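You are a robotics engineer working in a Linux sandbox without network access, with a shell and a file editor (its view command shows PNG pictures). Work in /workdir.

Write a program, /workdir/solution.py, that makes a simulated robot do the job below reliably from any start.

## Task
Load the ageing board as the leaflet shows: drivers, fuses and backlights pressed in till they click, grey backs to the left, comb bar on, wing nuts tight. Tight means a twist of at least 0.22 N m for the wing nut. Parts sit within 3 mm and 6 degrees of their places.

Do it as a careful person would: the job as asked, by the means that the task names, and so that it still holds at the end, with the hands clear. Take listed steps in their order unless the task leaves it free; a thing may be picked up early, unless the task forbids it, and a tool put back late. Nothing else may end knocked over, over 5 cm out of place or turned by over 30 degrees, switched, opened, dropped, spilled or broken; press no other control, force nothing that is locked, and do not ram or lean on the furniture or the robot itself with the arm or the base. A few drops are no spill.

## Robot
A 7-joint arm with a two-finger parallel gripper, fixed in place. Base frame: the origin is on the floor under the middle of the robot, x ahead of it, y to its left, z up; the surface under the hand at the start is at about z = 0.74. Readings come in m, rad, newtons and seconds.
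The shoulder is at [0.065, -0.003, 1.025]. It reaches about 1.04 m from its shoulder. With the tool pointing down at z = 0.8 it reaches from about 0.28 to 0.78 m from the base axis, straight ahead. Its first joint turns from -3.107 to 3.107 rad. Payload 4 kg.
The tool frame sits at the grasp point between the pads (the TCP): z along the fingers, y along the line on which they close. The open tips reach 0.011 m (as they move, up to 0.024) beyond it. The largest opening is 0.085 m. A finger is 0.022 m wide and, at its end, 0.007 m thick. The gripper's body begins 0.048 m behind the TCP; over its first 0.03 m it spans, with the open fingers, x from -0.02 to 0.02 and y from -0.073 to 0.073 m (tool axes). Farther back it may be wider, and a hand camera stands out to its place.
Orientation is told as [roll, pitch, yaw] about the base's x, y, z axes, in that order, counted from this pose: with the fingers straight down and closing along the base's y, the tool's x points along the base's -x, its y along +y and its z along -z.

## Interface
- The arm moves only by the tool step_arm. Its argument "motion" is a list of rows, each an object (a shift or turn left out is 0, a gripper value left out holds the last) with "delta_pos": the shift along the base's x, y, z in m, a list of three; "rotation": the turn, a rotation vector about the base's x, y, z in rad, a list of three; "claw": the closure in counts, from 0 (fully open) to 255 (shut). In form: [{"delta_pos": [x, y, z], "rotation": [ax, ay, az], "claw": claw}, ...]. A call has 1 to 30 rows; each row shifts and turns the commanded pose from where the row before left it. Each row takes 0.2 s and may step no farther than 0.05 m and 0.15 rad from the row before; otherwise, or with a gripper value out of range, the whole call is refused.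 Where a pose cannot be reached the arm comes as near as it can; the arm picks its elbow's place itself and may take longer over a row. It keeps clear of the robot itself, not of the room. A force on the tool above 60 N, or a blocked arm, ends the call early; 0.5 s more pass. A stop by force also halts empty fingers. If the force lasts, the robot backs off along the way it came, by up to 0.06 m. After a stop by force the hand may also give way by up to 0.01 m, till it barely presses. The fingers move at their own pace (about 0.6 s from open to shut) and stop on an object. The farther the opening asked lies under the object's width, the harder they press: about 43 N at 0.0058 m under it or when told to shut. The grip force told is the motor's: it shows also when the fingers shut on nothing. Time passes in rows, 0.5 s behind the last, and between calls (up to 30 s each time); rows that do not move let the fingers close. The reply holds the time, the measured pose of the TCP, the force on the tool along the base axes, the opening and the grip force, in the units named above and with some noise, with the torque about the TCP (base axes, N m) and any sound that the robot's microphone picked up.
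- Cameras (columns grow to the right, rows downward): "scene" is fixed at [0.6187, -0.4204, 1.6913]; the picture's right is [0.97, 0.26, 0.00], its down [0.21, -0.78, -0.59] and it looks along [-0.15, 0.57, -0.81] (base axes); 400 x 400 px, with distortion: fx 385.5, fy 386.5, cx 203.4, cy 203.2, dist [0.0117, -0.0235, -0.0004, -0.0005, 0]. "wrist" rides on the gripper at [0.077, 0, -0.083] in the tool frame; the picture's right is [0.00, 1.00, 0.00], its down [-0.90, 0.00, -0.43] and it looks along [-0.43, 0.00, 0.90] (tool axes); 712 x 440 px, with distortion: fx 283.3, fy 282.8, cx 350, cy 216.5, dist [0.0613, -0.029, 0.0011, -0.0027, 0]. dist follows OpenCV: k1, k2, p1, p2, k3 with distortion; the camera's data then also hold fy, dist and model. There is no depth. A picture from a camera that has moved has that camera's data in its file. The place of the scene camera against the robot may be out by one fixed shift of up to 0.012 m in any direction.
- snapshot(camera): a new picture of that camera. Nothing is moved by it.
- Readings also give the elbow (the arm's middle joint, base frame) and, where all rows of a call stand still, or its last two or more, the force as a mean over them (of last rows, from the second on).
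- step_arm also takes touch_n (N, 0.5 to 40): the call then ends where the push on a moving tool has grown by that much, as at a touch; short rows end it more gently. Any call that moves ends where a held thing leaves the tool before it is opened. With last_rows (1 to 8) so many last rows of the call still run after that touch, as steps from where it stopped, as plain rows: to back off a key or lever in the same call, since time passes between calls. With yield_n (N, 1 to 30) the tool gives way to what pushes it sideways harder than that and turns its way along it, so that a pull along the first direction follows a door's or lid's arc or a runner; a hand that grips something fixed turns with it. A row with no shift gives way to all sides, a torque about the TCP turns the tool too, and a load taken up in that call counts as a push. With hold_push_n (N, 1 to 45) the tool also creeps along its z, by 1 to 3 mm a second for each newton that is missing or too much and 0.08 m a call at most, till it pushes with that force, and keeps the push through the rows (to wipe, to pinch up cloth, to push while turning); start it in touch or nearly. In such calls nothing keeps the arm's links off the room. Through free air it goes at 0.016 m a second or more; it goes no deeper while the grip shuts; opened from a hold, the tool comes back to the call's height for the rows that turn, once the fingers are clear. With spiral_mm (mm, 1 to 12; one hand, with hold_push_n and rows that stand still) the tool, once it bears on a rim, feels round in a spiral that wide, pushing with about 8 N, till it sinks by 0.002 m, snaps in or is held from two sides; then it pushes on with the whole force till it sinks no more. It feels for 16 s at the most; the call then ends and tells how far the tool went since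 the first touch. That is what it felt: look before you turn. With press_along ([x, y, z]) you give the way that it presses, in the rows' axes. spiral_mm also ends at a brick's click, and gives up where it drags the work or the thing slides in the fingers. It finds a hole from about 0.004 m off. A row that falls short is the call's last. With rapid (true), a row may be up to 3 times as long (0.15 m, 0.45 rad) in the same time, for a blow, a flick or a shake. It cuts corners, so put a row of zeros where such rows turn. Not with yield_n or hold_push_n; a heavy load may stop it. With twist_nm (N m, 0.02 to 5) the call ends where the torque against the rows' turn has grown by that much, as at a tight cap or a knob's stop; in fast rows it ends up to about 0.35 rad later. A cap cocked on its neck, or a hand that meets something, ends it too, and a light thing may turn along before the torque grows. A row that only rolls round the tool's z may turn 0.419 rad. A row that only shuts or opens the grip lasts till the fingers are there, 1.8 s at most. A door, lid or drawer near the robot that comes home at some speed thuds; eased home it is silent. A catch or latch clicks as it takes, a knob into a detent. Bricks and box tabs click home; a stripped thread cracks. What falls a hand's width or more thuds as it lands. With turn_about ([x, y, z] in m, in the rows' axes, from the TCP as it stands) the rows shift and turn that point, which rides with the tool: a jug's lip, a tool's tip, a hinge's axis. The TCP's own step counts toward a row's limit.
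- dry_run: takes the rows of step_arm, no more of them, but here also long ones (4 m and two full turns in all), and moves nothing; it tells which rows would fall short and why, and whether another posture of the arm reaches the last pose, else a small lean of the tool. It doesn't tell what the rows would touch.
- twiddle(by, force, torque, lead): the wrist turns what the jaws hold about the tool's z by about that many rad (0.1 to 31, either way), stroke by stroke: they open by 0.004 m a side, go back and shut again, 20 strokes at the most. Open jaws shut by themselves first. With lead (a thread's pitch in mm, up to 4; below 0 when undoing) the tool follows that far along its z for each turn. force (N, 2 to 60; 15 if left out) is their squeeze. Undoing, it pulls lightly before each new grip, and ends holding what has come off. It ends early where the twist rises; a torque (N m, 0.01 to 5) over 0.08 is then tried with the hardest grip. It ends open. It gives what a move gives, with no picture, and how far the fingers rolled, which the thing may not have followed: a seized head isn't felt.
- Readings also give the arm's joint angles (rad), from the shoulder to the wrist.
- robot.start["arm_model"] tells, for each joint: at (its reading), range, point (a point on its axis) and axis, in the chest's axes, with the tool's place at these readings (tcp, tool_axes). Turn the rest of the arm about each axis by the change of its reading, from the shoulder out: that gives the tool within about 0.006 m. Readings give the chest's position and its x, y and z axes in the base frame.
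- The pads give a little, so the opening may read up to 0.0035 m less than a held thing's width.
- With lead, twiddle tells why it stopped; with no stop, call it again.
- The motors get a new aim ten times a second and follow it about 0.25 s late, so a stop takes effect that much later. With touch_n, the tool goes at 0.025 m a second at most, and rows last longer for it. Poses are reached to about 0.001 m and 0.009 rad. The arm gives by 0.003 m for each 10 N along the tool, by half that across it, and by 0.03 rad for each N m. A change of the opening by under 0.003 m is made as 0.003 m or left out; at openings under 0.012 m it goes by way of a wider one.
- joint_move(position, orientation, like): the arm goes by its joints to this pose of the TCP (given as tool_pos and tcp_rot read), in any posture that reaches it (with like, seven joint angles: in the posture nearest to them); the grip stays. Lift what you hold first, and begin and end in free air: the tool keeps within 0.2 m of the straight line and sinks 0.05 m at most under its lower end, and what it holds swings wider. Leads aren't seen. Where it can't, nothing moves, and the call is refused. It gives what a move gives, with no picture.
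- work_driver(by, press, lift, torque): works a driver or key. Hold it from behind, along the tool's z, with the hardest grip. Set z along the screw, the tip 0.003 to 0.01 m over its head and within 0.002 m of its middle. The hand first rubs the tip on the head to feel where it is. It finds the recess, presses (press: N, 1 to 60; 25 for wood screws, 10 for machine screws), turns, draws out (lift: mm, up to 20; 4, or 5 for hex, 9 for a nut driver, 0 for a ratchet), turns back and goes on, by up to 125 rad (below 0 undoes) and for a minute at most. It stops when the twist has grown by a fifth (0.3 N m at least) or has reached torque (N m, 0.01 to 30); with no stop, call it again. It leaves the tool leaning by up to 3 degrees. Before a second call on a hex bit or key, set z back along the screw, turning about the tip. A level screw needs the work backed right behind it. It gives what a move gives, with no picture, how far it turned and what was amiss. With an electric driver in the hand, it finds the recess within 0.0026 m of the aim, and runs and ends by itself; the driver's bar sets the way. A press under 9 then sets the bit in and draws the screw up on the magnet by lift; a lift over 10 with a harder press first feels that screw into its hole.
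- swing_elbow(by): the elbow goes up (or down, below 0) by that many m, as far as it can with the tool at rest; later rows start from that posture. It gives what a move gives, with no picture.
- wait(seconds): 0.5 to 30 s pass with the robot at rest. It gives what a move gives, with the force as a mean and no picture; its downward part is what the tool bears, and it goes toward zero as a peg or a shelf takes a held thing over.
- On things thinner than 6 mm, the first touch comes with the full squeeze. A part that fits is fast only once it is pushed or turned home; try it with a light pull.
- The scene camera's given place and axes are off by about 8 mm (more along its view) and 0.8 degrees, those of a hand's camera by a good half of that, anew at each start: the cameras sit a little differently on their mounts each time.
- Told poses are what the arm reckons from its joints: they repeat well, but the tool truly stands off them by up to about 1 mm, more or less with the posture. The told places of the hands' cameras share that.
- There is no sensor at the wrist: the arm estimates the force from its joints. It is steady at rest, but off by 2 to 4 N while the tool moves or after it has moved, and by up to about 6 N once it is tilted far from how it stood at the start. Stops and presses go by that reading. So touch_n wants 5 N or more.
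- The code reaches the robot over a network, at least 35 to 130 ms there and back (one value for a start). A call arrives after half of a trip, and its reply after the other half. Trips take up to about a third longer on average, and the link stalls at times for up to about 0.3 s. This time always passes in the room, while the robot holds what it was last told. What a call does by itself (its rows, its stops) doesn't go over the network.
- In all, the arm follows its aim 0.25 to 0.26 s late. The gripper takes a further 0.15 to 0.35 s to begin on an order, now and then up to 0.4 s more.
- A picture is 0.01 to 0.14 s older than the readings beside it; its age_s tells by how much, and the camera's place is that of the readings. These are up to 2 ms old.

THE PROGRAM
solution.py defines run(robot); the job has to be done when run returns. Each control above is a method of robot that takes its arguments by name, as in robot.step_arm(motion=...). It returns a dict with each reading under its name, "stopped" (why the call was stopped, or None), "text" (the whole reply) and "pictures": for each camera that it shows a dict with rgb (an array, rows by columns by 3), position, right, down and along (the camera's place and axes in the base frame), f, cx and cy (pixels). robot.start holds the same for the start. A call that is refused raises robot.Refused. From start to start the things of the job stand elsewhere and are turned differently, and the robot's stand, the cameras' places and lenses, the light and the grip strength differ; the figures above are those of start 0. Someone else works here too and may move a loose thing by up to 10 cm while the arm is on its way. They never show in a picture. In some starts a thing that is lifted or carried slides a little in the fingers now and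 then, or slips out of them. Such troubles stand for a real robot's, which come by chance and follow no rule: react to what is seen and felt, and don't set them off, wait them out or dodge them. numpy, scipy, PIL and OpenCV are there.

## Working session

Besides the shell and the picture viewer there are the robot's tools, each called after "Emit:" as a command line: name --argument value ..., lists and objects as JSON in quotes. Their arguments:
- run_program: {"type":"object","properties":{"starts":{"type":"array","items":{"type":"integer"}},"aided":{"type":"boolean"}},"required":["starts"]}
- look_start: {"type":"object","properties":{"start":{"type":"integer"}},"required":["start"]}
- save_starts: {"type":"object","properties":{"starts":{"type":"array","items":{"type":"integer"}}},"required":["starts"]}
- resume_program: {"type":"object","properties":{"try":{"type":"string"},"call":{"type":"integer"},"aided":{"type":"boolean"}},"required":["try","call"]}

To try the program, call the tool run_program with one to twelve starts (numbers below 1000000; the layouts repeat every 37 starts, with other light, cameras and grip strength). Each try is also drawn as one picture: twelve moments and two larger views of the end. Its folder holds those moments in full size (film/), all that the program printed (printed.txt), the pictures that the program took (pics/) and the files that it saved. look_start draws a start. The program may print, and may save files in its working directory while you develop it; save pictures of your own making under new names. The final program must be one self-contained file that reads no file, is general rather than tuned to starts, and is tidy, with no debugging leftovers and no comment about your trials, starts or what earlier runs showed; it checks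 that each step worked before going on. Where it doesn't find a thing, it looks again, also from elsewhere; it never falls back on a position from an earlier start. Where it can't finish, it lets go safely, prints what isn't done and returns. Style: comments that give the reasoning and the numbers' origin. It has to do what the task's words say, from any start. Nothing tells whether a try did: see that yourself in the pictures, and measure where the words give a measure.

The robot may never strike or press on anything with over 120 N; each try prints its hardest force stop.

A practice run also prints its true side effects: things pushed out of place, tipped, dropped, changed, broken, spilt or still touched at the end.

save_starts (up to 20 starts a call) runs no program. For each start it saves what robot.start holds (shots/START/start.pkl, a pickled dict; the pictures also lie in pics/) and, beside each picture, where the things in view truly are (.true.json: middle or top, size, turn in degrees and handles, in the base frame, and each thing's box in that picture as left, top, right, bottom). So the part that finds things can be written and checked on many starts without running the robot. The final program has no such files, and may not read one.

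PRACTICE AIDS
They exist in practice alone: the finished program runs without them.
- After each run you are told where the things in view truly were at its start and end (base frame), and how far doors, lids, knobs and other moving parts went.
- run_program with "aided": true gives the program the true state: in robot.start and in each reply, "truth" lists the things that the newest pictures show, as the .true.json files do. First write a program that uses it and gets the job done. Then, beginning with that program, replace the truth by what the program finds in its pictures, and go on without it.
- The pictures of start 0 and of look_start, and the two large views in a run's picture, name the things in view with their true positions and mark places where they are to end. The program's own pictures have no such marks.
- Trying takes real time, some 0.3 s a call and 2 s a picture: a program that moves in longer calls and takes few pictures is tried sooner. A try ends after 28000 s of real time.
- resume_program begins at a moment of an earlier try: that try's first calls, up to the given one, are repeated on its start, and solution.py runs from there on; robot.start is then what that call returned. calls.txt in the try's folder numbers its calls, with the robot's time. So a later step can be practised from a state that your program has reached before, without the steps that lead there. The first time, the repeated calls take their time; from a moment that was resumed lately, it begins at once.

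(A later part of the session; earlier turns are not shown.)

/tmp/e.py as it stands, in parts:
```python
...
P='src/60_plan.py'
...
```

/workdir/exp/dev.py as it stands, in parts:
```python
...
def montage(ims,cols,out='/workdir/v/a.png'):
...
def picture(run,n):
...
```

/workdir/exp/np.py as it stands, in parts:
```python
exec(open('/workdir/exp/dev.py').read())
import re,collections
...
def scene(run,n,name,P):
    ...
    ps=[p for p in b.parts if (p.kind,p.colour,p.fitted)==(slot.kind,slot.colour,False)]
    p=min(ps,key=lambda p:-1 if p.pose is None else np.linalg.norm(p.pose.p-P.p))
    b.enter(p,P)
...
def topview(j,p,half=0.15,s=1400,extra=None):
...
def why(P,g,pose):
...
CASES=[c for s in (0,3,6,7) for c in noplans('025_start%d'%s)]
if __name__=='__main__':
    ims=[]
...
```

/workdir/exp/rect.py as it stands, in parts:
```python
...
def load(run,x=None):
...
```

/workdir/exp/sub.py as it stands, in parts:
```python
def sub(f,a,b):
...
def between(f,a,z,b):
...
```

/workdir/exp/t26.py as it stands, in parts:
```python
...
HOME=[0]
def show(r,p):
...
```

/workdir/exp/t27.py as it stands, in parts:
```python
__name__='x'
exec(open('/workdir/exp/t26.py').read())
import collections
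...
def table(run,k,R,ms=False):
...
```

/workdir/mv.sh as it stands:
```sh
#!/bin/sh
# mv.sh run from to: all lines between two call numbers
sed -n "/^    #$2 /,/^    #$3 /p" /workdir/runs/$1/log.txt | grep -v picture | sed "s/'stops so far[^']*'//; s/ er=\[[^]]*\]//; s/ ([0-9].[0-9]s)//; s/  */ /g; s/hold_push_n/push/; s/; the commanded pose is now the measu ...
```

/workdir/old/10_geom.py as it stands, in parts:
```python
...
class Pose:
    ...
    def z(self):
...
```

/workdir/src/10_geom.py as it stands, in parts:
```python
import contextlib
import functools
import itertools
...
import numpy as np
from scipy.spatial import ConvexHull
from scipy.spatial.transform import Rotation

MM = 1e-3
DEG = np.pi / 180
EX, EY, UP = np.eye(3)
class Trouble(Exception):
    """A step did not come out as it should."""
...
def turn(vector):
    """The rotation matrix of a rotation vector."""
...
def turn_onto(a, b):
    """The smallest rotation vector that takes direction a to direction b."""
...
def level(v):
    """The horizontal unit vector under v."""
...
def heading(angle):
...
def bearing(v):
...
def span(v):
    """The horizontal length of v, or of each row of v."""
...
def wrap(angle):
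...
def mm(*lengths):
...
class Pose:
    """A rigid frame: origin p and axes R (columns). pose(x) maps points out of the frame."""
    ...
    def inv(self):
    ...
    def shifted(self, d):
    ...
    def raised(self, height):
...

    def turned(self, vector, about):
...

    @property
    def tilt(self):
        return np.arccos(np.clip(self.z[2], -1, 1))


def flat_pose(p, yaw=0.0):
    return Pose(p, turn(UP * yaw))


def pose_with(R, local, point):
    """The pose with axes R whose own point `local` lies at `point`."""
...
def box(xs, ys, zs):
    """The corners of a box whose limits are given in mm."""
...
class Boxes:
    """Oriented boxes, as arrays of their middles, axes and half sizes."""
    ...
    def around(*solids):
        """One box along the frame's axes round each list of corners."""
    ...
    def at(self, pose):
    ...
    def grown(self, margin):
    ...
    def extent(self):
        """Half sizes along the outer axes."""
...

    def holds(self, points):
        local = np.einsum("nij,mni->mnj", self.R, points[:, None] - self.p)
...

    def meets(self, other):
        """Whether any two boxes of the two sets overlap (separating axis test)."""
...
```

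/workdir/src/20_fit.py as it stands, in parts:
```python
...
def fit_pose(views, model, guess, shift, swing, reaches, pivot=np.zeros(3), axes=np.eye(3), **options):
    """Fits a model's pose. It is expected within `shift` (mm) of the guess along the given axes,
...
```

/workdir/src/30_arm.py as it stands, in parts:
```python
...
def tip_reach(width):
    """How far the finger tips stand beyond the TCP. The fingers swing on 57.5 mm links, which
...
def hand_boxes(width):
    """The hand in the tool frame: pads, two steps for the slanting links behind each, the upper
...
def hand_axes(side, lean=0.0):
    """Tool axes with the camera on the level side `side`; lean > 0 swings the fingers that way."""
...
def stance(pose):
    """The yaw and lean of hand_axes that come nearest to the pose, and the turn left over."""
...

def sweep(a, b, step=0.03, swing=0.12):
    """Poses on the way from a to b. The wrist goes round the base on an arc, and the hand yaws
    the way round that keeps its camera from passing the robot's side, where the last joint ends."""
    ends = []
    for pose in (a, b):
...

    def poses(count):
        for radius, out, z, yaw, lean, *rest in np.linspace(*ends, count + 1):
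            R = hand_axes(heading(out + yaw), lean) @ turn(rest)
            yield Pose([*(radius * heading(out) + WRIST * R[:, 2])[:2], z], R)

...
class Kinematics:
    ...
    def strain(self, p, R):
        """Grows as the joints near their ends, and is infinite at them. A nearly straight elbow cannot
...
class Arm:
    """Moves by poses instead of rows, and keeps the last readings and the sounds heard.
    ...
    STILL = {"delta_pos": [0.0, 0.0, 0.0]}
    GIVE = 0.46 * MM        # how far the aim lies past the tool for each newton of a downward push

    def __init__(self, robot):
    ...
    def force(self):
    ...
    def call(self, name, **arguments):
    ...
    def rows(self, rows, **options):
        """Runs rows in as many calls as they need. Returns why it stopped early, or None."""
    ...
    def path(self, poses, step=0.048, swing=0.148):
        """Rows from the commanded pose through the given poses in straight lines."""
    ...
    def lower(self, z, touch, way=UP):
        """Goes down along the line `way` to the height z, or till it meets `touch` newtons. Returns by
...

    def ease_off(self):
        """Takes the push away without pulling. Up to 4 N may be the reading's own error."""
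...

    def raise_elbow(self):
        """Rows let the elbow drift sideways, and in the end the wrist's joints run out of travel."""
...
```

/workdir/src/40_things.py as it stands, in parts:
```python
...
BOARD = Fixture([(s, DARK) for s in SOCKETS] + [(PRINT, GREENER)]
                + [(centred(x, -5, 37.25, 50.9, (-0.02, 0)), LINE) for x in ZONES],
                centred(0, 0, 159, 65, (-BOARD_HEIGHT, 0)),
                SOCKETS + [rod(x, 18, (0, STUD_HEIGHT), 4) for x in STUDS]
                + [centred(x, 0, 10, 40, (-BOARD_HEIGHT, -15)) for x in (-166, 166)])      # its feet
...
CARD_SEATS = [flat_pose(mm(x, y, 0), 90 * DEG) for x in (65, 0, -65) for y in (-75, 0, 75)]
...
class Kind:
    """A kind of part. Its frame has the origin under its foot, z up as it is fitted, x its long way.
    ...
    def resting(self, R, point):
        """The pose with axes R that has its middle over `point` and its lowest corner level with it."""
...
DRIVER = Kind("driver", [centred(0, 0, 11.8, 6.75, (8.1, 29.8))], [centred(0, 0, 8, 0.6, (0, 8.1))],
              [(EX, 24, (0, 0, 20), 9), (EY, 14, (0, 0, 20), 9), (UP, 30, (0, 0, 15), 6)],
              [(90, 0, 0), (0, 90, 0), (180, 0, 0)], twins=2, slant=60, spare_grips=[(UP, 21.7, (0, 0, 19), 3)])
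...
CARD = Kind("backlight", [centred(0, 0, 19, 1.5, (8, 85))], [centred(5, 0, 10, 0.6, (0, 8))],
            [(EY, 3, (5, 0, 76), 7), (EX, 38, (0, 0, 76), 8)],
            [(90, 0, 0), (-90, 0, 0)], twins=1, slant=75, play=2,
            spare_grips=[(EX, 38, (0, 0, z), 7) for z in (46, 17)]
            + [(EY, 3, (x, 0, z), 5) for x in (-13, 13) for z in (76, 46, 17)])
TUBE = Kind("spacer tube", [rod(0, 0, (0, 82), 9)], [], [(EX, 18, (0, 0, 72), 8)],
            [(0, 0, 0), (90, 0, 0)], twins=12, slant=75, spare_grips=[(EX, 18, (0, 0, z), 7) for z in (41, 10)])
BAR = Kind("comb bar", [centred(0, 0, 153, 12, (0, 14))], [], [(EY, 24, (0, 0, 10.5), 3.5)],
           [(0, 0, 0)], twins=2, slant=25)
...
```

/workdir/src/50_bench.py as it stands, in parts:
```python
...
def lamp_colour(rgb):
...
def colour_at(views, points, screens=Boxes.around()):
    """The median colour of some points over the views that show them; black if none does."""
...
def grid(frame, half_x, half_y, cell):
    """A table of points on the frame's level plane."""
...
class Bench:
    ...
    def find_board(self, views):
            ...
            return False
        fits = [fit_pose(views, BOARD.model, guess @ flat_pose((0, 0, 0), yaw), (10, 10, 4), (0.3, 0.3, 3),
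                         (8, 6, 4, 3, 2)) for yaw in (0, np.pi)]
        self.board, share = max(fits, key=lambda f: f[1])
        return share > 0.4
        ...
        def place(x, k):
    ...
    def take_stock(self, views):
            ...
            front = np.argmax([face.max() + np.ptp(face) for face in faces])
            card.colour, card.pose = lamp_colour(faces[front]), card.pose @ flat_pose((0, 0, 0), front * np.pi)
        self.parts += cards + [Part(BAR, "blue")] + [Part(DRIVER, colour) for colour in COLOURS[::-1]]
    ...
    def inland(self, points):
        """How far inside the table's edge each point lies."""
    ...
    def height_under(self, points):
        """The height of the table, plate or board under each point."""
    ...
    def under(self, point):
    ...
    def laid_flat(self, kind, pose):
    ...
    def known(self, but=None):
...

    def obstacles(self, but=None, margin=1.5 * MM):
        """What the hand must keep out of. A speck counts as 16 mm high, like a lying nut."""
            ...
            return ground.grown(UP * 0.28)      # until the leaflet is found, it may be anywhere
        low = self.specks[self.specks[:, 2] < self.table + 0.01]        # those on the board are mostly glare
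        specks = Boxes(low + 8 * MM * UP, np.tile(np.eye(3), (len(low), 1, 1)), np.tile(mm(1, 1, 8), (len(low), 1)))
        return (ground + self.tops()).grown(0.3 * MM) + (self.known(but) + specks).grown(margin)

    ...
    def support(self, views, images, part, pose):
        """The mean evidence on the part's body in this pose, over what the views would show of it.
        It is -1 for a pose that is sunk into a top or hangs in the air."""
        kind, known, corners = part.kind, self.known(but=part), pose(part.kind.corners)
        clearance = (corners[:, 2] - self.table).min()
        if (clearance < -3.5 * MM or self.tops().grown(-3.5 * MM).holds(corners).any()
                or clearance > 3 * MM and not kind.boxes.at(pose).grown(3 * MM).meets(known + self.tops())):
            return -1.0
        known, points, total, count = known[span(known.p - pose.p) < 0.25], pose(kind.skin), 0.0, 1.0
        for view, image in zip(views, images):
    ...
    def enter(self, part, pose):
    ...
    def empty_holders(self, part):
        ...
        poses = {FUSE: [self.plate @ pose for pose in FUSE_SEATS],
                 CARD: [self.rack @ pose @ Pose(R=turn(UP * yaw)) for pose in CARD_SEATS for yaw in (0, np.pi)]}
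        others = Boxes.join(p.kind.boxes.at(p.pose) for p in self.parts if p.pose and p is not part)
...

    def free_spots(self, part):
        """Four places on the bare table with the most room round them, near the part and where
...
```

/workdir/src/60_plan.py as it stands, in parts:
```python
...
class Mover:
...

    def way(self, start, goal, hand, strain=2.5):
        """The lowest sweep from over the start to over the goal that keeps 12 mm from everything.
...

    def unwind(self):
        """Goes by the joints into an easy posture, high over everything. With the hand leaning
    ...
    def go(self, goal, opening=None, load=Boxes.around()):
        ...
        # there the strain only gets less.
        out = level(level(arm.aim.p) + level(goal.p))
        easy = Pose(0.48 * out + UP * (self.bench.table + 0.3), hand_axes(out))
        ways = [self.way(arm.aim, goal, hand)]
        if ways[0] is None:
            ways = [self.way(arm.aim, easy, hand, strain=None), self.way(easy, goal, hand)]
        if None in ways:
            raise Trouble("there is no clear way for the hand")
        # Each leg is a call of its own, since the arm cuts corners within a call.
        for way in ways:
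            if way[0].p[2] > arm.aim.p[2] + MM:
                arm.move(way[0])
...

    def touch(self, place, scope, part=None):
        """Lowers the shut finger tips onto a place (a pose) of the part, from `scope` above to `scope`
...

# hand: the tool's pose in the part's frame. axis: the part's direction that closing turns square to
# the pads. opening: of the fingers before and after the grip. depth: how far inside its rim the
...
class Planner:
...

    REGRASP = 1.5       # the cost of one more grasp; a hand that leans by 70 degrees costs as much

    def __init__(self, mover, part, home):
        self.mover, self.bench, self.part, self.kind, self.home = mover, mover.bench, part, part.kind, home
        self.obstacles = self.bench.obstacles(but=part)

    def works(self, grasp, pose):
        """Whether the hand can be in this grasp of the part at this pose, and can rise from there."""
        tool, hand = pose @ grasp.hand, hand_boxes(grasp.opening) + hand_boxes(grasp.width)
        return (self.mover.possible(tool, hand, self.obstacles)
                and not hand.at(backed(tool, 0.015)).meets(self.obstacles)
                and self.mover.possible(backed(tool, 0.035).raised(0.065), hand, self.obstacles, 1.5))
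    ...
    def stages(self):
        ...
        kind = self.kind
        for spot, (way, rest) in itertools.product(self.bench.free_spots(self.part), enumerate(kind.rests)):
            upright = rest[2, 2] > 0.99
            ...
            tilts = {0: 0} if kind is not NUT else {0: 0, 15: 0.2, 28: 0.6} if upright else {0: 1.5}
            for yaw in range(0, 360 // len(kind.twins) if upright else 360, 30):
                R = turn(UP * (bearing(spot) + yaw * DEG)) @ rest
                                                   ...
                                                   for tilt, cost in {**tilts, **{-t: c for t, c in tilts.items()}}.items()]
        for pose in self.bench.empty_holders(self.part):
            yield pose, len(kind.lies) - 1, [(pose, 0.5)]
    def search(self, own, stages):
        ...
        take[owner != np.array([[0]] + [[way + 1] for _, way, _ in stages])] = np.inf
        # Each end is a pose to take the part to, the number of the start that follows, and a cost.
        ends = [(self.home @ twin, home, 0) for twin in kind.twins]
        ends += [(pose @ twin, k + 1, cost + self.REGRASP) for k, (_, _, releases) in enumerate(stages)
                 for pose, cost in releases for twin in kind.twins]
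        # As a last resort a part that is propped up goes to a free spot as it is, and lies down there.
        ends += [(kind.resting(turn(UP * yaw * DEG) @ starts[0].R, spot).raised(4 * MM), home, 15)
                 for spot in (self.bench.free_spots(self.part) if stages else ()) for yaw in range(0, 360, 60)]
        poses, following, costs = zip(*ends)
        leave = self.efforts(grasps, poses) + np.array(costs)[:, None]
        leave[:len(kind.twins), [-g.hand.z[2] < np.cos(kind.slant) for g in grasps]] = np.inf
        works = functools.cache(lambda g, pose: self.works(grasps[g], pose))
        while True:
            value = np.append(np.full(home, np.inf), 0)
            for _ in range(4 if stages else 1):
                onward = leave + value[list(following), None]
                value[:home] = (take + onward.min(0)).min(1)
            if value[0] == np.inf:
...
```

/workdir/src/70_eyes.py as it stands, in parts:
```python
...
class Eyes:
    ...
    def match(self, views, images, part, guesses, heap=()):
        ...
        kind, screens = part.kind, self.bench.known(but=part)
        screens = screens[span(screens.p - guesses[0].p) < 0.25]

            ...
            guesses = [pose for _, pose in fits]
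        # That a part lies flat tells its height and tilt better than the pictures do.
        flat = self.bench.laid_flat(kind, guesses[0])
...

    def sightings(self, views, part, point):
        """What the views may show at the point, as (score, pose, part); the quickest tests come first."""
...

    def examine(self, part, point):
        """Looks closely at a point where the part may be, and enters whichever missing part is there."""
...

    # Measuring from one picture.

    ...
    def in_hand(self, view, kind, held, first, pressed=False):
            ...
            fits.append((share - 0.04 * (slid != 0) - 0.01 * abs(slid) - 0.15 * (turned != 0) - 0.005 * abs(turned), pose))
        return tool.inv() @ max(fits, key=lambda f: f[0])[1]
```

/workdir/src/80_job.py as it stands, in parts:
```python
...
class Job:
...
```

```bash
cd /workdir && grep -n "passed its limit" runs/025_start7/log.txt | cut -c1-80; ./mv.sh 025_start7 1228 1246 200; ./mv.sh 025_start7 700 800 160 | grep -E "plan|match|DROP|!!|sink|in_hand|refit" | head -30
```

```text
1714:    #1236 6 t=2324 p=[147.5 309.9 767.7] e=[ -0.   -1.2 -27.3] er=[0.3 0.2 
1715:  !! Job.pick: Trouble('a move was stopped: stopped in row 2: the force on 
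 #1229 8 t=2308 p=[243.8 290.3 867.4] e=[-0.4 0.1 0.3] F=[-1.63 0.18 -2.76] w=84.7 
 match #1226 green backlight g=1 n=0 score -0.27 [227.3 408.8 741.3] [44.7 -6.8 -6. ] TRUTH orange pl d=[ 45.4 -45.4 2.7] tilt 2/9 yaw -45.0
 match #1226 green backlight g=132 n=0 score 0.89 [188.1 247. 741.2] [-147.6 0. 90. ] TRUTH green plu d=[-0.3 0.1 -0.2] tilt 90/90 yaw 44.0
 plan backlight w=38/48 d=2.2 yaw 58 lean -5 roll 0 -> stage yaw 117 lean -5 at [241. 649. 741.] tilt 90
 #1231 12 t=2317 p=[147.7 310.9 798.5] e=[ 0.4 -0.4 -0.6] F=[-1.39 0.66 -1.65] w=48.1 
 refit #1232 backlight share 0.81 moved [ 0.4 -0. -0.2] rot [0.1 0. 0.2] TRUTH green plu d=[-0.7 0.1 0.1] tilt 90/90 yaw 44.0
 #1233 4 t=2319 p=[147.2 311. 789. ] e=[-0.4 -0.1 0.1] F=[-1.14 0.43 -0.91] w=48.1 
 #1234 8{'touch_n': 7} t=2321 p=[147.7 311.6 762. ] e=[0.2 0.5 2. ] F=[-1.4 -1.2 5.5] w=48.1 
 #1235 2 t=2323 p=[146.7 311.3 763.7] e=[-0.8 0.2 3.7] F=[-2.25 -1.33 7.61] w=38.0 
 #1236 6 t=2324 p=[147.5 309.9 767.7] e=[ -0. -1.2 -27.3] F=[-0.3 0.3 1.8] w=17.3 ['stopped in row 2: the force on the tool passed its limit at 60 N (the readings are from after the stop)']
 !! Job.pick: Trouble('a move was stopped: stopped in row 2: the force on the tool passed its limit at 60 N (the readings are from after the stop)')
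 #1237 2 t=2325 p=[147.9 310.4 767.3] e=[ 0.4 0.5 -0.4] F=[-0.26 0.24 0.18] w=0.0 
 #1238 2 t=2327 p=[146.9 310.1 767. ] e=[-0.6 0.2 -0.7] F=[-1.11 -0.09 -0.88] w=48.5 
 #1239 6 t=2329 p=[146.8 309.7 801.9] e=[-0.7 -0.2 -0.8] F=[ 0.18 -0.32 -3.82] w=48.5 
 recovered likely [188.6 247.1 740.9] [-147.4 0. 89.9]
 examine for green backlight at [166. 283. 741.]
 #1240 13 t=2332 p=[ 64.4 262. 842. ] e=[-0. -0.3 -0.6] F=[-0.3 -0.4 -2.13] w=85.1 
 #1242 8 t=2334 p=[183.7 313.4 842.2] e=[-0.1 -0.4 -0.4] F=[-1.76 -0.66 -2.6 ] w=85.1 
 #1244 8 t=2337 p=[197. 184.5 842.2] e=[-0.3 0.1 -0.4] F=[-0.86 -1.19 -2.32] w=85.1 
 match #1241 green backlight g=1 n=0 score 0.85 [194.9 248.2 741.2] [-147.3 -0. 90. ] TRUTH green plu d=[-1. 0.1 -0.2] tilt 90/90 yaw 97.0
 plan backlight w=38/48 d=2.0 yaw 59 lean -10 roll 0 -> stage yaw 118 lean -10 at [241. 649. 741.] tilt 90
 #1246 13 t=2342 p=[156. 309.4 799. ] e=[ 0.2 0.3 -0.8] F=[-0.45 -0.69 -3.43] w=48.5 
 match #703 green backlight g=1 n=0 score 0.22 [454.6 385.7 740.6] [46.1 1.8 4.1] TRUTH green plu d=[ 20.3 -20.5 -25. ] tilt 66/5 yaw -45.0
 match #703 green backlight g=12 n=141 score -0.19 [476.2 370. 739.4] [44.1 -2.5 3.8] TRUTH green plu d=[ 1.2 -2.7 -23.8] tilt 66/5 yaw -45.0
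 match #703 orange driver g=54 n=3 score -0.12 [458.3 392.2 739. ] [-134.8 -1.7 -2.7] TRUTH white dri d=[ 5.9 -147. 25.1] tilt 0/3 yaw -45.0
 match #703 green backlight g=132 n=0 score 0.90 [450.3 390.2 740.1] [45.9 0. 65.9] TRUTH green plu d=[-0.1 0.8 0.6] tilt 66/66 yaw -45.0
 plan backlight w=38/48 d=2.5 yaw -84 lean 25 roll 0 -> stage yaw 92 lean 1 at [181. 550. 741.] tilt 90
 refit #713 backlight share 0.87 moved [ 0.1 -0.2 -0. ] rot [ 0. 0. -0.2] TRUTH green plu d=[-0.2 1. 0.6] tilt 66/66 yaw -45.0
 in_hand #725 foot d(tool)=[-0.3 0.3 -1.2] rot [-0.1 -2.7 -0. ] share 0.93/0.93 TRUTH green plu d=[-0.1 0.3 0.3] tilt 93/93 yaw -14.0
 sink True d=[0.4 0. 0.5]
 match #731 green backlight g=1 n=0 score 0.88 [181.8 549.2 741.1] [-104.1 -0. 90. ] TRUTH green plu d=[-0.6 0.4 -0.1] tilt 90/90 yaw 140.0
 plan backlight w=38/48 d=1.7 yaw -95 lean 65 roll 0 -> stage yaw 87 lean -25 at [311. 318. 744.] tilt 0
 refit #742 backlight share 0.89 moved [-0.1 -0. -0.2] rot [0. 0. 0.1] TRUTH green plu d=[-0.5 0.5 0.1] tilt 90/90 yaw 140.0
 in_hand #753 foot d(tool)=[ 0.1 0.4 -0.1] rot [-0.4 -0. 0.1] share 0.94/0.94 TRUTH green plu d=[-0.4 0.8 -0.1] tilt 0/0 yaw -45.0
 sink True d=[ 0.1 -0.1 0.1]
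 match #760 green backlight g=1 n=0 score 0.48 [309.6 319.1 746.9] [45.3 -0.1 1.4] TRUTH green plu d=[ 1.7 -1.3 -3.4] tilt 4/1 yaw -45.0
 match #760 green backlight g=132 n=0 score 0.09 [282.2 136.1 737.4] [-174. 2.4 -1.9] TRUTH green plu d=[ 31.5 182.5 6.2] tilt 4/3 yaw -45.0
 match #766 green backlight g=12 n=6 score -0.81 [498.4 354.5 762.1] [78.9 0.8 -0.8] TRUTH white plu d=[ 0. -63.2 1.5] tilt 1/1 yaw -45.0
 match #766 green backlight g=132 n=0 score 0.50 [486.2 238.6 791.1] [132.6 -4.5 15.3] TRUTH white plu d=[ 20.3 29.2 -25.9] tilt 1/16 yaw -45.0
 plan backlight w=3/14 d=10.6 yaw 107 lean 5 roll -15 -> HOME yaw 22 lean 0 at [553. 236. 763.] tilt 0
 refit #779 backlight share 0.44 moved [-0.4 0.1 0. ] rot [ 0.2 -0.2 0.3] TRUTH white plu d=[ 20.8 29.1 -25.9] tilt 1/16 yaw -45.0
 !! Job.pick: Trouble('the backlight is not in the fingers as it should be')
 match #788 green backlight g=1 n=0 score -0.21 [487.6 238.6 792.4] [135.3 -4. 13.3] TRUTH white plu d=[ 20.4 29.4 -27.7] tilt 1/14 yaw -45.0
 match #788 green backlight g=12 n=8 score -0.20 [505.8 173.3 762.7] [-16.9 0. -90. ] TRUTH white plu d=[16.8 41. 43.3] tilt 1/90 yaw -45.0
 match #788 green backlight g=132 n=0 score 0.62 [577.5 212.4 826. ] [-134.7 -6.5 87. ] TRUTH white plu d=[-12.5 12.6 -22.2] tilt 1/87 yaw -45.0
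 plan backlight w=39/49 d=5.2 yaw -66 lean -10 roll -0 -> stage yaw -1 lean -10 at [151. 601. 747.] tilt 87
 refit #794 backlight share 0.73 moved [-0.4 -1.6 -0. ] rot [ 0. -0. -0.3] TRUTH white plu d=[-12.1 14.2 -22.2] tilt 1/87 yaw -45.0
 !! Job.pick: Trouble('the backlight is not in the fingers as it should be')
```

```bash
cd /workdir && cp -r src old/src_025
cat > /tmp/e1.py <<'EOF'
exec(open('/workdir/exp/sub.py').read())
f='src/10_geom.py'
sub(f,'import contextlib\n','import bisect\nimport contextlib\n')
sub(f,'from scipy.spatial import ConvexHull\n','from scipy.ndimage import maximum_filter1d\nfrom scipy.spatial import ConvexHull\n')
between(f,'    def holds(self, points):','    def meets(','''    def distance(self, points):
        """From each point to the nearest box; 0 inside one."""
        local = np.einsum("nij,mni->mnj", self.R, points[:, None] - self.p)
        return np.linalg.norm(np.maximum(np.abs(local) - self.half, 0), axis=2).min(1, initial=np.inf)

    def holds(self, points):
        return self.distance(points) == 0

    def near(self, point, radius):
        return self[(np.abs(self.p - point) < self.extent() + radius).all(1)]

''')
f='src/30_arm.py'
between(f,'def sweep(a, b,','    ends = []','''def sweep(a, b, bulge, step=0.03, swing=0.12):
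    """Poses on the way from a to b. The wrist goes round the base on an arc, which bulges outwards by
    so much. The hand yaws the way round that keeps its camera from passing the robot's side, where
    the last joint ends."""
''')
sub(f,'''        for radius, out, z, yaw, lean, *rest in np.linspace(*ends, count + 1):
            R = hand_axes(heading(out + yaw), lean) @ turn(rest)
''','''        for k, (radius, out, z, yaw, lean, *rest) in enumerate(np.linspace(*ends, count + 1)):
            R, radius = hand_axes(heading(out + yaw), lean) @ turn(rest), radius + bulge * np.sin(np.pi * k / count)
''')
sub(f,'''    GIVE = 0.46 * MM        # how far the aim lies past the tool for each newton of a downward push
''','''    GIVE, SWAY = 0.46 * MM, 0.15 * MM       # the arm yields upwards and outwards by this for each newton of a push
''')
between(f,'    def ease_off(self):','    def raise_elbow','''    def push(self, force):
        """Brings the downward push to `force`. Unlike a press it does not follow a thing that gives way,
        and it makes up for the sway, which would jam a part in its socket."""
        shift = (self.force[2] - force) * (self.GIVE * UP + self.SWAY * level(self.aim.p))
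        self.rows(self.path([self.aim.shifted(shift)], 4 * MM) + [self.STILL] * 3)

    def ease_off(self):
        """Takes the push away without pulling. Up to 4 N may be the reading's own error."""
        for _ in range(3):
            if self.force[2] > 4:
                self.push(2)

''')
f='src/60_plan.py'
between(f,'    def way(self, start','    def unwind','''    def ways(self, start, goal, hand, floor, strain=2.5):
        """Sweeps from over the start to over the goal that go no higher than they must, nor lower than
        `floor` over the table. They keep 12 mm from all that is known, and from a layer of 22 mm on the
        table, where someone may have put something. Nothing overhangs, so higher is always clear too."""
        obstacles = (self.bench.obstacles(margin=0) + self.bench.layer(22)).grown(12 * MM)
        start, goal = (p.raised(max(0, self.bench.table + floor - p.p[2])) for p in (start, goal))
        for bulge in (0, -0.08, 0.08, -0.16, 0.16):
            poses = sweep(start, goal, bulge)
            lifts = [bisect.bisect(range(40), False, key=lambda cm: not hand.at(p.raised(cm / 100)).meets(obstacles))
                     if hand.at(p).meets(obstacles) else 0 for p in poses]
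            # The arm lags by over a row and cuts corners, so it rises three poses early and sinks as late.
            poses = [p.raised(cm / 100) for p, cm in zip(poses, maximum_filter1d(lifts, 7))]
            if not strain or all(self.possible(p, hand, obstacles, strain) for p in poses[::-2]):
                yield poses

    def best_way(self, start, goal, hand, load, **options):
        """The first way there is, or, with a part in the hand, the one on which a fall does least harm:
        the further it falls the further it bounces, in among the fixtures or over the table's edge."""
        def harm(way):
            points = np.array([pose(load.p[0]) for pose in way])
            fall, among = points[:, 2] - self.bench.table, self.bench.height_under(points) > self.bench.table
            return (fall + 0.1 * among + 10 * np.maximum(0.04 + 0.6 * fall - self.bench.inland(points), 0)).sum()

        for floor in (0, 0.15, 0.3):
            ways = self.ways(start, goal, hand, floor, **options)
            if way := min(ways, key=harm, default=None) if len(load.p) else next(ways, None):
                return way
        return None

''')
between(f,'        out = level(level(arm.aim.p)','        if None in ways:','''        out = level(level(arm.aim.p) + level(goal.p))
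        easy = Pose(0.5 * out + UP * (self.bench.table + 0.12), hand_axes(out))
        ways = [self.best_way(arm.aim, goal, hand, load)]
        if ways[0] is None:
            ways = [self.best_way(arm.aim, easy, hand, load, strain=None), self.best_way(easy, goal, hand, load)]
''')
sub(f,'''        # Each leg is a call of its own, since the arm cuts corners within a call.
        for way in ways:
''','''        for way in ways:
''')
between(f,'    def touch(self, place','# hand: the tool','''    def tip_poses(self, place, part=None):
        """The poses, the easiest first, with the shut finger tips on a place (a pose) of the part."""
        obstacles = self.bench.obstacles(but=part)
        for lean, yaws in ((0, (0, 90, 180, 270)), *((lean, range(15, 360, 30)) for lean in (0, 25, -25, 45))):
            tips = place.p + UP * 11 * MM * abs(np.sin(lean * DEG))     # a leaning tip touches with its corner
            tools = [pose_with(hand_axes(heading(bearing(place.y) + yaw * DEG), lean * DEG), UP * tip_reach(0), tips)
                     for yaw in yaws]
            for tool in sorted(tools, key=lambda t: self.arm.kinematics.strain(t.p, t.R)):
                if self.possible(tool.raised(2 * MM), hand_boxes(MM), obstacles):
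                    yield tool

    def lower_tips(self, tool, scope):
        """Lowers the shut finger tips from `scope` above the pose to `scope` below it. Returns how far
        above it they met something."""
        self.go(tool.raised(scope + 0.01), MM)
        return self.arm.lower(tool.p[2] - scope, 7) - scope

    def touch(self, place, scope, part=None):
        for tool in self.tip_poses(place, part):
            return self.lower_tips(tool, scope)
        raise Trouble("there is no room for the finger tips")


''')
sub(f,'''        for spot, (way, rest) in itertools.product(self.bench.free_spots(self.part), enumerate(kind.rests)):''','''        for spot, (way, rest) in itertools.product(self.spots, enumerate(kind.rests)):''')
sub(f,'''        self.obstacles = self.bench.obstacles(but=part)

''','''        self.obstacles = self.bench.obstacles(but=part)

    @functools.cached_property
    def spots(self):
        return self.bench.free_spots(self.part, self.home.p)

''')
between(f,'        # Each end is a pose','        works = functools.cache','''        # Each end is a pose to take the part to, the number of the start that follows, and a cost.
        ends = [(self.home @ twin, home, 0) for twin in kind.twins]
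        ends += [(pose @ twin, k + 1, cost + self.REGRASP) for k, (_, _, releases) in enumerate(stages)
                 for pose, cost in releases for twin in kind.twins]
        # As a last resort a part that is propped up goes to a free spot as it is, and lies down there.
        if stages and not self.bench.laid_flat(kind, starts[0]) and not self.part.seated:
            ends += [(kind.resting(turn(UP * yaw * DEG) @ starts[0].R, spot).raised(4 * MM), home, 15)
                     for spot in self.spots for yaw in range(0, 360, 60)]
        poses, following, costs = zip(*ends)
        detours = [span(pose.p - starts[0].p) + span(pose.p - self.home.p) - span(starts[0].p - self.home.p)
                   for pose in poses]
        leave = self.efforts(grasps, poses) + (costs + self.DETOUR * np.array(detours))[:, None]
        # A part that is held less than 5 mm deep turns between the pads when it is pressed in.
        leave[:len(kind.twins)] += [np.inf if -g.hand.z[2] < np.cos(kind.slant) else 6 * (kind.clicks and g.depth < 5 * MM)
                                    for g in grasps]
''')
sub(f,'''    REGRASP = 1.5       # the cost of one more grasp; a hand that leans by 70 degrees costs as much
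''','''    REGRASP = 1.5       # the cost of one more grasp; a hand that leans by 70 degrees costs as much
    DETOUR = 2          # the cost of carrying the part a metre further
''')
open(f,'a').write('''
    def drag(self):
        """For a part that cannot be gripped where it lies: the tool's pose for pressing on its top with the
        shut finger tips, and the shift that draws it to the most open place. None if it cannot be done."""
        kind, pose, bench = self.kind, self.part.pose, self.bench
        things, tops = (boxes.near(self.part.middle, kind.radius + 0.15) for boxes in (bench.known(self.part), bench.tops()))
        points, solid = pose(kind.shell[::12]), (things + tops).grown(-1.5 * MM)
        shifts = {}
        for way in map(heading, np.arange(0, 360, 15) * DEG):
            # It slides till more of it runs into something; a little further, that may turn it aside.
            free = next((d for d in np.arange(0, 0.1, 3 * MM)
                         if solid.holds(points + d * way).sum() > solid.holds(points).sum() + 2), 0.1)
            for distance in {min(free + 0.01, limit) for limit in (0.03, 0.06, 0.1)}:
                end = points + min(distance, free) * way
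                if free > 4 * MM and bench.inland(points + distance * way).min() > min(bench.inland(points).min(), 0.06):
                    room = np.minimum(things.distance(end), 0.04).mean() + np.minimum(tops.distance(end), 0.02).mean()
                    shifts[room - 0.1 * abs(span(end.mean(0)) - 0.58) + 0.004 * np.random.random()] = distance * way
        places, long_way = [], pose.R[:, np.ptp(kind.corners, axis=0).argmax()]
        for spot in (self.part.middle + share * kind.radius * long_way for share in (0, 0.55, -0.55)):
            top = points[span(points - spot) < 0.014, 2].max()
            places.append(flat_pose([*spot[:2], top], bearing(long_way)))
        tools = [tool for place in places for tool in self.mover.tip_poses(place, self.part)]
        for worth, tool in itertools.product(sorted(shifts, reverse=True), tools):
            if all(self.mover.possible(tool.shifted(shift).raised(2 * MM), hand_boxes(MM), self.obstacles)
                   for shift in np.linspace(shifts[worth], 0, 10)):
                return tool, shifts[worth]
        return None
''')
f='src/50_bench.py'
between(f,'    def obstacles(self, but','        low = self.specks','''    def layer(self, height):
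        """A box over the whole table, so many mm high."""
        return Boxes.around(box((-2000, 2000), (-2000, 2000), (-50, height))).at(flat_pose(UP * self.table))

    def obstacles(self, but=None, margin=1.5 * MM):
        """What the hand must keep out of. A speck counts as 16 mm high, like a lying nut."""
        if self.leaflet is None:
            return self.layer(280)      # until the leaflet is found, it may be anywhere
''')
sub(f,'return (ground + self.tops()).grown','return (self.layer(0) + self.tops()).grown')
s=open(f).read(); s=s[:s.index('    def free_spots')]+'''    def free_spots(self, part, goal):
        """Seven places on the bare table with room round them, near the part's way to the goal and where
        the arm moves most freely, 0.58 m from its base."""
        points = grid(flat_pose(UP * self.table), 0.8, 0.8, 0.02).reshape(-1, 3)
        points = points[(np.abs(span(points) - 0.58) < 0.2) & (self.inland(points) > part.kind.radius + 0.05)]
        room = np.minimum((self.known(part) + self.tops()).distance(points),
                          span(points[:, None] - self.specks).min(1, initial=1)) - part.kind.radius
        worth = (np.minimum(room, 0.06) - 0.15 * np.abs(span(points) - 0.58)
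                 - 0.04 * (span(points - part.middle) + span(points - goal)))
        spots = []
        for k in np.argsort(-worth):
            if room[k] > 0.012 and len(spots) < 7 and all(span(points[k] - spot) > 0.09 for spot in spots):
                spots.append(points[k])
        return spots
'''
open(f,'w').write(s)
sub(f,'known, points, total, count = known[span(known.p - pose.p) < 0.25],','known, points, total, count = known.near(pose.p, 0.2),')
f='src/40_things.py'
sub(f,'[(90, 0, 0), (-90, 0, 0)], twins=1','[(90, 0, 0), (-90, 0, 0), (0, 90, 0), (0, -90, 0)], twins=1')
sub(f,'''    @property
    def middle(self):
''','''    @property
    def seated(self):
        """Whether it stands in a holder or a socket; nothing else keeps a part upright on its blade."""
        return self.kind.clicks and self.pose.tilt < 15 * DEG

    @property
    def middle(self):
''')
EOF
cat exp/sub.py; python /tmp/e1.py; cat > exp/t32.py <<'EOF'
__name__='x'
exec(open('/workdir/exp/np.py').read()); exec(open('/workdir/exp/t26.py').read().split("exec(open('/workdir/exp/dev.py').read())")[1].split("if __name__")[0])
ims=[]
for k,c in enumerate(CASES):
    if len(sys.argv)>1 and str(k) not in sys.argv[1:]: continue
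    j,p,slot=scene(*c); b=j.bench; HOME[0]=b.board@slot.pose; P=Planner(j.mover,p,HOME[0])
    t=time.time(); r=P.plan(0); t1=time.time(); d=P.drag(); t2=time.time()
    print(k,c[2],len(P.spots),show(r,p),'%.0fs'%(t1-t),'drag',d and ((d[1]*1e3).round(),round(stance(d[0])[1]/DEG)),'%.0fs'%(t2-t1))
    im=topview(j,p,0.12 if p.kind is not BAR else 0.2,1000 if p.kind is not BAR else 600,d and p.kind.boxes.at(p.pose.shifted(d[1]))+hand_boxes(MM)[[0,4,8]].at(d[0])); cv2.putText(im,str(k),(5,20),0,0.7,(0,0,255),2); ims.append(im)
montage(ims,5)
EOF
python exp/t32.py
```

```text
def sub(f,a,b):
    f='/workdir/'+f; s=open(f).read(); assert s.count(a)==1,(f,a,s.count(a)); open(f,'w').write(s.replace(a,b))
def between(f,a,z,b):
    f='/workdir/'+f; s=open(f).read(); assert s.count(a)==1,(f,a,s.count(a)); i=s.index(a); k=s.index(z,i) if z else len(s); open(f,'w').write(s[:i]+b+s[k:])
0 left spacer tube 7 None 2s drag (array([-50.,  87.,   0.]), 25) 2s
1 orange backlight 2 3 None 3s drag (array([-21.,  21.,   0.]), 0) 1s
2 right spacer tube 5 None 3s drag (array([-71.,  71.,   0.]), 0) 2s
3 comb bar 0 None 2s drag (array([-21.,  21.,   0.]), 0) 4s
4 fuse of the orange zone 7 None 0s drag (array([-42., -42.,   0.]), 0) 1s
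5 green backlight 1 7 None 2s drag (array([ 16., -58.,   0.]), 0) 2s
6 green backlight 3 7 None 5s drag (array([ -0., -49.,   0.]), -25) 1s
7 right wing nut 7 None 1s drag None 0s
8 fuse of the green zone 7 None 1s drag (array([-87., -50.,   0.]), 25) 1s
9 green backlight 1 5 None 0s drag (array([-60.,   0.,   0.]), 0) 2s
10 green backlight 1 5 None 1s drag (array([ 0., 60.,  0.]), 0) 2s
11 green backlight 1 5 None 2s drag None 1s
12 green backlight 3 5 None 0s drag (array([16., 16.,  0.]), 0) 1s
```

```bash
cd /workdir && wc -l src/*.py && grep -n "def drag\|def tip_poses\|def best_way\|def push\|def free_spots" src/*.py
```

```text
   185 src/10_geom.py
   184 src/20_fit.py
   253 src/30_arm.py
   173 src/40_things.py
   364 src/50_bench.py
   320 src/60_plan.py
   230 src/70_eyes.py
   331 src/80_job.py
  2040 total
src/30_arm.py:221:    def push(self, force):
src/50_bench.py:351:    def free_spots(self, part, goal):
src/60_plan.py:35:    def best_way(self, start, goal, hand, load, **options):
src/60_plan.py:87:    def tip_poses(self, place, part=None):
src/60_plan.py:295:    def drag(self):
src/80_job.py:154:    def push_home(self, part):
```

View /workdir/v/a.png

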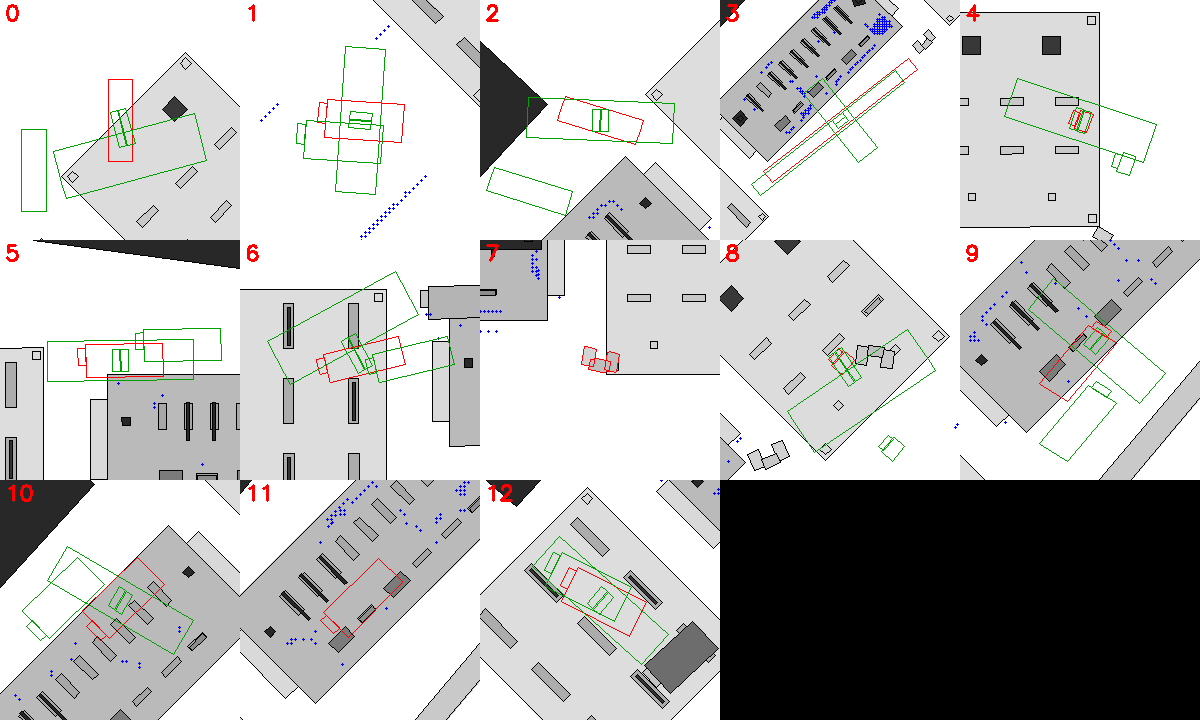

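```bash
cd /workdir && sed -i 's/key=lambda p:-1 if p.pose is None else np.linalg.norm(p.pose.p-P.p))/key=lambda p:0.01 if p.pose is None else np.linalg.norm(p.pose.p-P.p))/' exp/np.py && cat > exp/t33.py <<'EOF'
__name__='x'
exec(open('/workdir/exp/np.py').read())
for k in map(int,sys.argv[1:]):
    j,p,slot=scene(*CASES[k]); b=j.bench; P=Planner(j.mover,p,b.board@slot.pose)
    G=list(grasps_of(p.kind,p.pose,b.under(p.middle)[2],p.kind.grips+p.kind.spare_grips,SHIFTS))
    own=[g for g in G if P.works(g,p.pose)]
    print(k,slot.name,'own',len(own),'spots',[(s*1e3).round()[:2].tolist() for s in P.spots],'flat',b.laid_flat(p.kind,p.pose) is not None)
    print('  leans',sorted({round(stance(p.pose@g.hand)[1]/DEG) for g in own}), collections.Counter(why(P,g,p.pose) for g in G[::3] if abs(stance(p.pose@g.hand)[1])<0.3).most_common(5))
    print('  home',collections.Counter(why(P,g,P.home@t) for way in range(len(p.kind.lies)) for g in resting_grasps(p.kind,way)[::5] for t in p.kind.twins[::3] if -g.hand.z[2]>np.cos(p.kind.slant)).most_common(5))
    print('  holders',len(b.empty_holders(p)),[(q.kind.name,q.colour) for q in b.parts if q.pose is None])
EOF
python exp/t33.py 0 1 2 7 11
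```

```text
0 left spacer tube own 0 spots [[120.0, 580.0], [40.0, 520.0], [200.0, 660.0], [540.0, 40.0], [380.0, 660.0], [280.0, 720.0], [320.0, 260.0]] flat False
  leans [] [('hit:body+l2+l3+pad+wrist', 81), ('hit:body+l3+pad+wrist', 24), ('hit:body+l2+l3+pad', 22), ('hit:body+cam+l3+pad+wrist', 14), ('hit:pad', 13)]
  home [('ok', 579), ('hit:l2', 227), ('strain', 219), ('hit:cam', 29), ('hit:l2+wrist', 29)]
  holders 0 []
1 orange backlight 2 own 247 spots [[120.0, 560.0], [240.0, 700.0], [380.0, 660.0]] flat True
  leans [-30, -25, -20, -15, -10, -5, 0, 5, 10, 15] [('strain', 70), ('ok', 67)]
  home [('ok', 110), ('hit:l1', 100), ('hit:l1+l2', 48), ('hit:l1+wrist', 22), ('strain', 22)]
  holders 16 [('backlight', 'white')]
2 right spacer tube own 0 spots [[380.0, 660.0], [240.0, 700.0], [160.0, 560.0], [760.0, -160.0], [80.0, 480.0]] flat False
  leans [] [('hit:pad', 132), ('hit:cam+pad', 38), ('hit:cam+l1+pad', 21), ('hit:l2+pad', 19), ('hit:l1+l2+pad', 14)]
  home [('ok', 481), ('strain', 295), ('hit:l2', 227), ('rise', 34), ('hit:l2+wrist', 29)]
  holders 0 []
7 right wing nut own 0 spots [[340.0, -240.0], [340.0, -580.0], [660.0, -300.0], [440.0, -580.0], [660.0, -400.0], [600.0, -180.0], [360.0, -140.0]] flat False
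  leans [] [('hit:pad', 70), ('hit:l3+pad', 18), ('hit:cam2+l3+pad', 8), ('hit:cam2+pad', 4), ('hit:l3+pad+wrist', 3)]
  home [('strain', 3), ('ok', 3)]
  holders 0 [('backlight', 'white'), ('wing nut', 'white')]
11 green backlight 1 own 0 spots [[160.0, 560.0], [80.0, 500.0], [420.0, 620.0], [340.0, 700.0], [220.0, 640.0]] flat False
  leans [] [('hit:body+cam+l1+l2+l3+pad+wrist', 114), ('hit:body+l1+l2+l3+pad+wrist', 98), ('hit:l1+l2+l3+pad+wrist', 25), ('hit:cam+l1+l2+pad', 16), ('hit:cam+l1+l2+pad+wrist', 15)]
  home [('ok', 108), ('hit:l1', 98), ('hit:l1+l2', 47), ('strain', 23), ('hit:l1+wrist', 22)]
  holders 8 [('driver', 'orange')]
```

```bash
cd /workdir && cat > /tmp/e2.py <<'EOF'
exec(open('/workdir/exp/sub.py').read())
f='src/60_plan.py'
between(f,'            for yaw in range(0, 360 // len(kind.twins) if upright','        for pose in self.bench.empty_holders','''            tilts.update({-tilt: cost for tilt, cost in tilts.items()})
            for yaw in range(0, 360 // len(kind.twins) if upright else 360, 30):
                R = turn(UP * (bearing(spot) + yaw * DEG)) @ rest
                # Where the finger tips stand out under the part, it may fall the last 3 mm.
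                yield kind.resting(R, spot), way, [(kind.resting(R @ turn(EX * tilt * DEG), spot + 3 * MM * UP), cost)
                                                   for tilt, cost in tilts.items()]
''')
f='src/70_eyes.py'
sub(f,'screens = screens[span(screens.p - guesses[0].p) < 0.25]','screens = screens.near(guesses[0].p, 0.2)')
between(f,'        # That a part lies flat tells','    def sightings','''        score, pose = fits[0]
        if kind is TUBE and pose.tilt > 20 * DEG:       # it is round, so its x may as well be level
            pose = pose.turned(turn_onto(pose.x, level(np.cross(UP, pose.z))), pose.p)
        if kind is CARD and part.likely:
            # Only its tab tells front from back, and that is often hidden; then it faces as it did before.
            score, pose = max((judged(pose @ side, (0.3, 0.3, 0.3), (0.5, 0.5, 0.5), (3, 2)) for side in EITHER_WAY),
                              key=lambda f: f[0] + 0.025 * f[1].y @ part.likely.y)
        # That a part lies flat tells its height and tilt better than the pictures do.
        if flat := self.bench.laid_flat(kind, pose):
            flat_score, flat = judged(flat, (1.5, 1.5, 0.05), (0.05, 0.05, 2), (4, 3, 2))
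            if flat_score > score - 0.1:
                return max(score, flat_score), flat
        return score, pose

''')
between(f,'    def examine(self, part, point):','    # Measuring from one picture.','''    def examine(self, part, point, side=0):
        """Looks closely at a point where the part may be, and enters whichever missing part is there.
        The right model mostly scores over 0.7 and a wrong one under 0.5; a doubtful case gets a
        second look from another side."""
        heights, views = np.array([0.17, 0.21, 0.26, 0.32]) + max(0, part.kind.radius - 0.09), []
        for more, enough in ((0, 0.7), (70, 0.55)):
            sides = sorted(range(-120, 121, 40), key=lambda s: abs(wrap((s - side - more) * DEG)))
            views += self.look(point, self.TRIPLE, heights, sides=sides, part=part)
            best = (0, None, None)
            for score, pose, other in self.sightings(views, part, point) if views else ():
                if other.kind is not DRIVER or lamp_colour(colour_at(views, pose([DRIVER.middle]))) == other.colour:
                    best = max(best, (score, other, pose), key=lambda sighting: sighting[0])
                if best[0] > 0.8:
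                    break
            score, other, pose = best
            if score > enough:
                return self.bench.enter(other, pose)
            if score < 0.35:
                break
            point = pose(other.kind.middle)

    def find(self, part):
        """Looks for a part where it is likely to be and at specks of its colour; then, from nearer and
        from other places and sides, over the whole table again."""
        for height, shift, side in ((None, None, 0), (0.36, (0.03, 0.03), -70), (0.28, (-0.06, -0.03), 70),
                                    (0.28, (0.1, 0.08), -30)):
            if part.pose is None and height:
                self.map_table(self.scan(height, shift))
            tried = []
            while part.pose is None and len(tried) < 4:
                points = [heap.mean(0) + 7 * MM * UP for heap in self.bench.heaps(part)]
                if part.likely:
                    points.insert(bool(height), part.likely(part.kind.middle))
                points = [p for p in points if all(span(p - t) > 0.015 for t in tried)]
                if not points:
                    break
                tried.append(points[0])
                self.examine(part, points[0], side)
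        return part.pose is not None

''')
sub(f,'''        return tool.inv() @ max(fits, key=lambda f: f[0])[1]
''','''        pose = max(fits, key=lambda f: f[0])[1]
        if kind is CARD:        # in the hand its tab shows for certain which way it faces
            (share, _), (other, turned) = (fit_pose([view], kind.model, pose @ side, (0.1,) * 3, (0.1,) * 3, (2,))[::-1]
                                           for side in EITHER_WAY)
            pose = turned if other > max(share + 0.06, 0.8) else pose
        return tool.inv() @ pose
''')
f='src/40_things.py'
sub(f,'''TUBE = Kind(''','''EITHER_WAY = [Pose(), flat_pose((0, 0, 0), np.pi)]
TUBE = Kind(''')
f='src/50_bench.py'
sub(f,'[self.rack @ pose @ Pose(R=turn(UP * yaw)) for pose in CARD_SEATS for yaw in (0, np.pi)]','[self.rack @ pose @ side for pose in CARD_SEATS for side in EITHER_WAY]')
sub(f,'card.pose @ flat_pose((0, 0, 0), front * np.pi)','card.pose @ EITHER_WAY[front]')
between(f,'        fits = [fit_pose(views, BOARD.model, guess @ flat_pose','        self.board, share = max','''        fits = [fit_pose(views, BOARD.model, guess @ side, (10, 10, 4), (0.3, 0.3, 3), (8, 6, 4, 3, 2))
                for side in EITHER_WAY]
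''')
sub(f,'''        It is -1 for a pose that is sunk into a top or hangs in the air."""''','''        It is -1 for a pose that is sunk into a top or into another thing, or hangs in the air."""''')
sub(f,'''        if (clearance < -3.5 * MM or self.tops().grown(-3.5 * MM).holds(corners).any()
''','''        if (clearance < -3.5 * MM or (self.tops() + known).grown(-3.5 * MM).holds(pose(kind.skin)).mean() > 0.05
''')
EOF
python /tmp/e2.py; sed -n '/def support/,/return total/p' src/50_bench.py
```

```text
    def support(self, views, images, part, pose):
        """The mean evidence on the part's body in this pose, over what the views would show of it.
        It is -1 for a pose that is sunk into a top or into another thing, or hangs in the air."""
        kind, known, corners = part.kind, self.known(but=part), pose(part.kind.corners)
        clearance = (corners[:, 2] - self.table).min()
        if (clearance < -3.5 * MM or (self.tops() + known).grown(-3.5 * MM).holds(pose(kind.skin)).mean() > 0.05
                or clearance > 3 * MM and not kind.boxes.at(pose).grown(3 * MM).meets(known + self.tops())):
            return -1.0
        known, points, total, count = known.near(pose.p, 0.2), pose(kind.skin), 0.0, 1.0
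        for view, image in zip(views, images):
            px = view.pixels(points)
            weights = np.maximum(kind.normals @ pose.R.T @ unit(view.pose.p - pose.p), 0) * view.sees(px)
            weights *= ~blocked(view.pose.p, points, (view.hand + known).planes())
            total, count = total + weights @ view.sample(px[None], image)[0], count + weights.sum()
        return total / count
```

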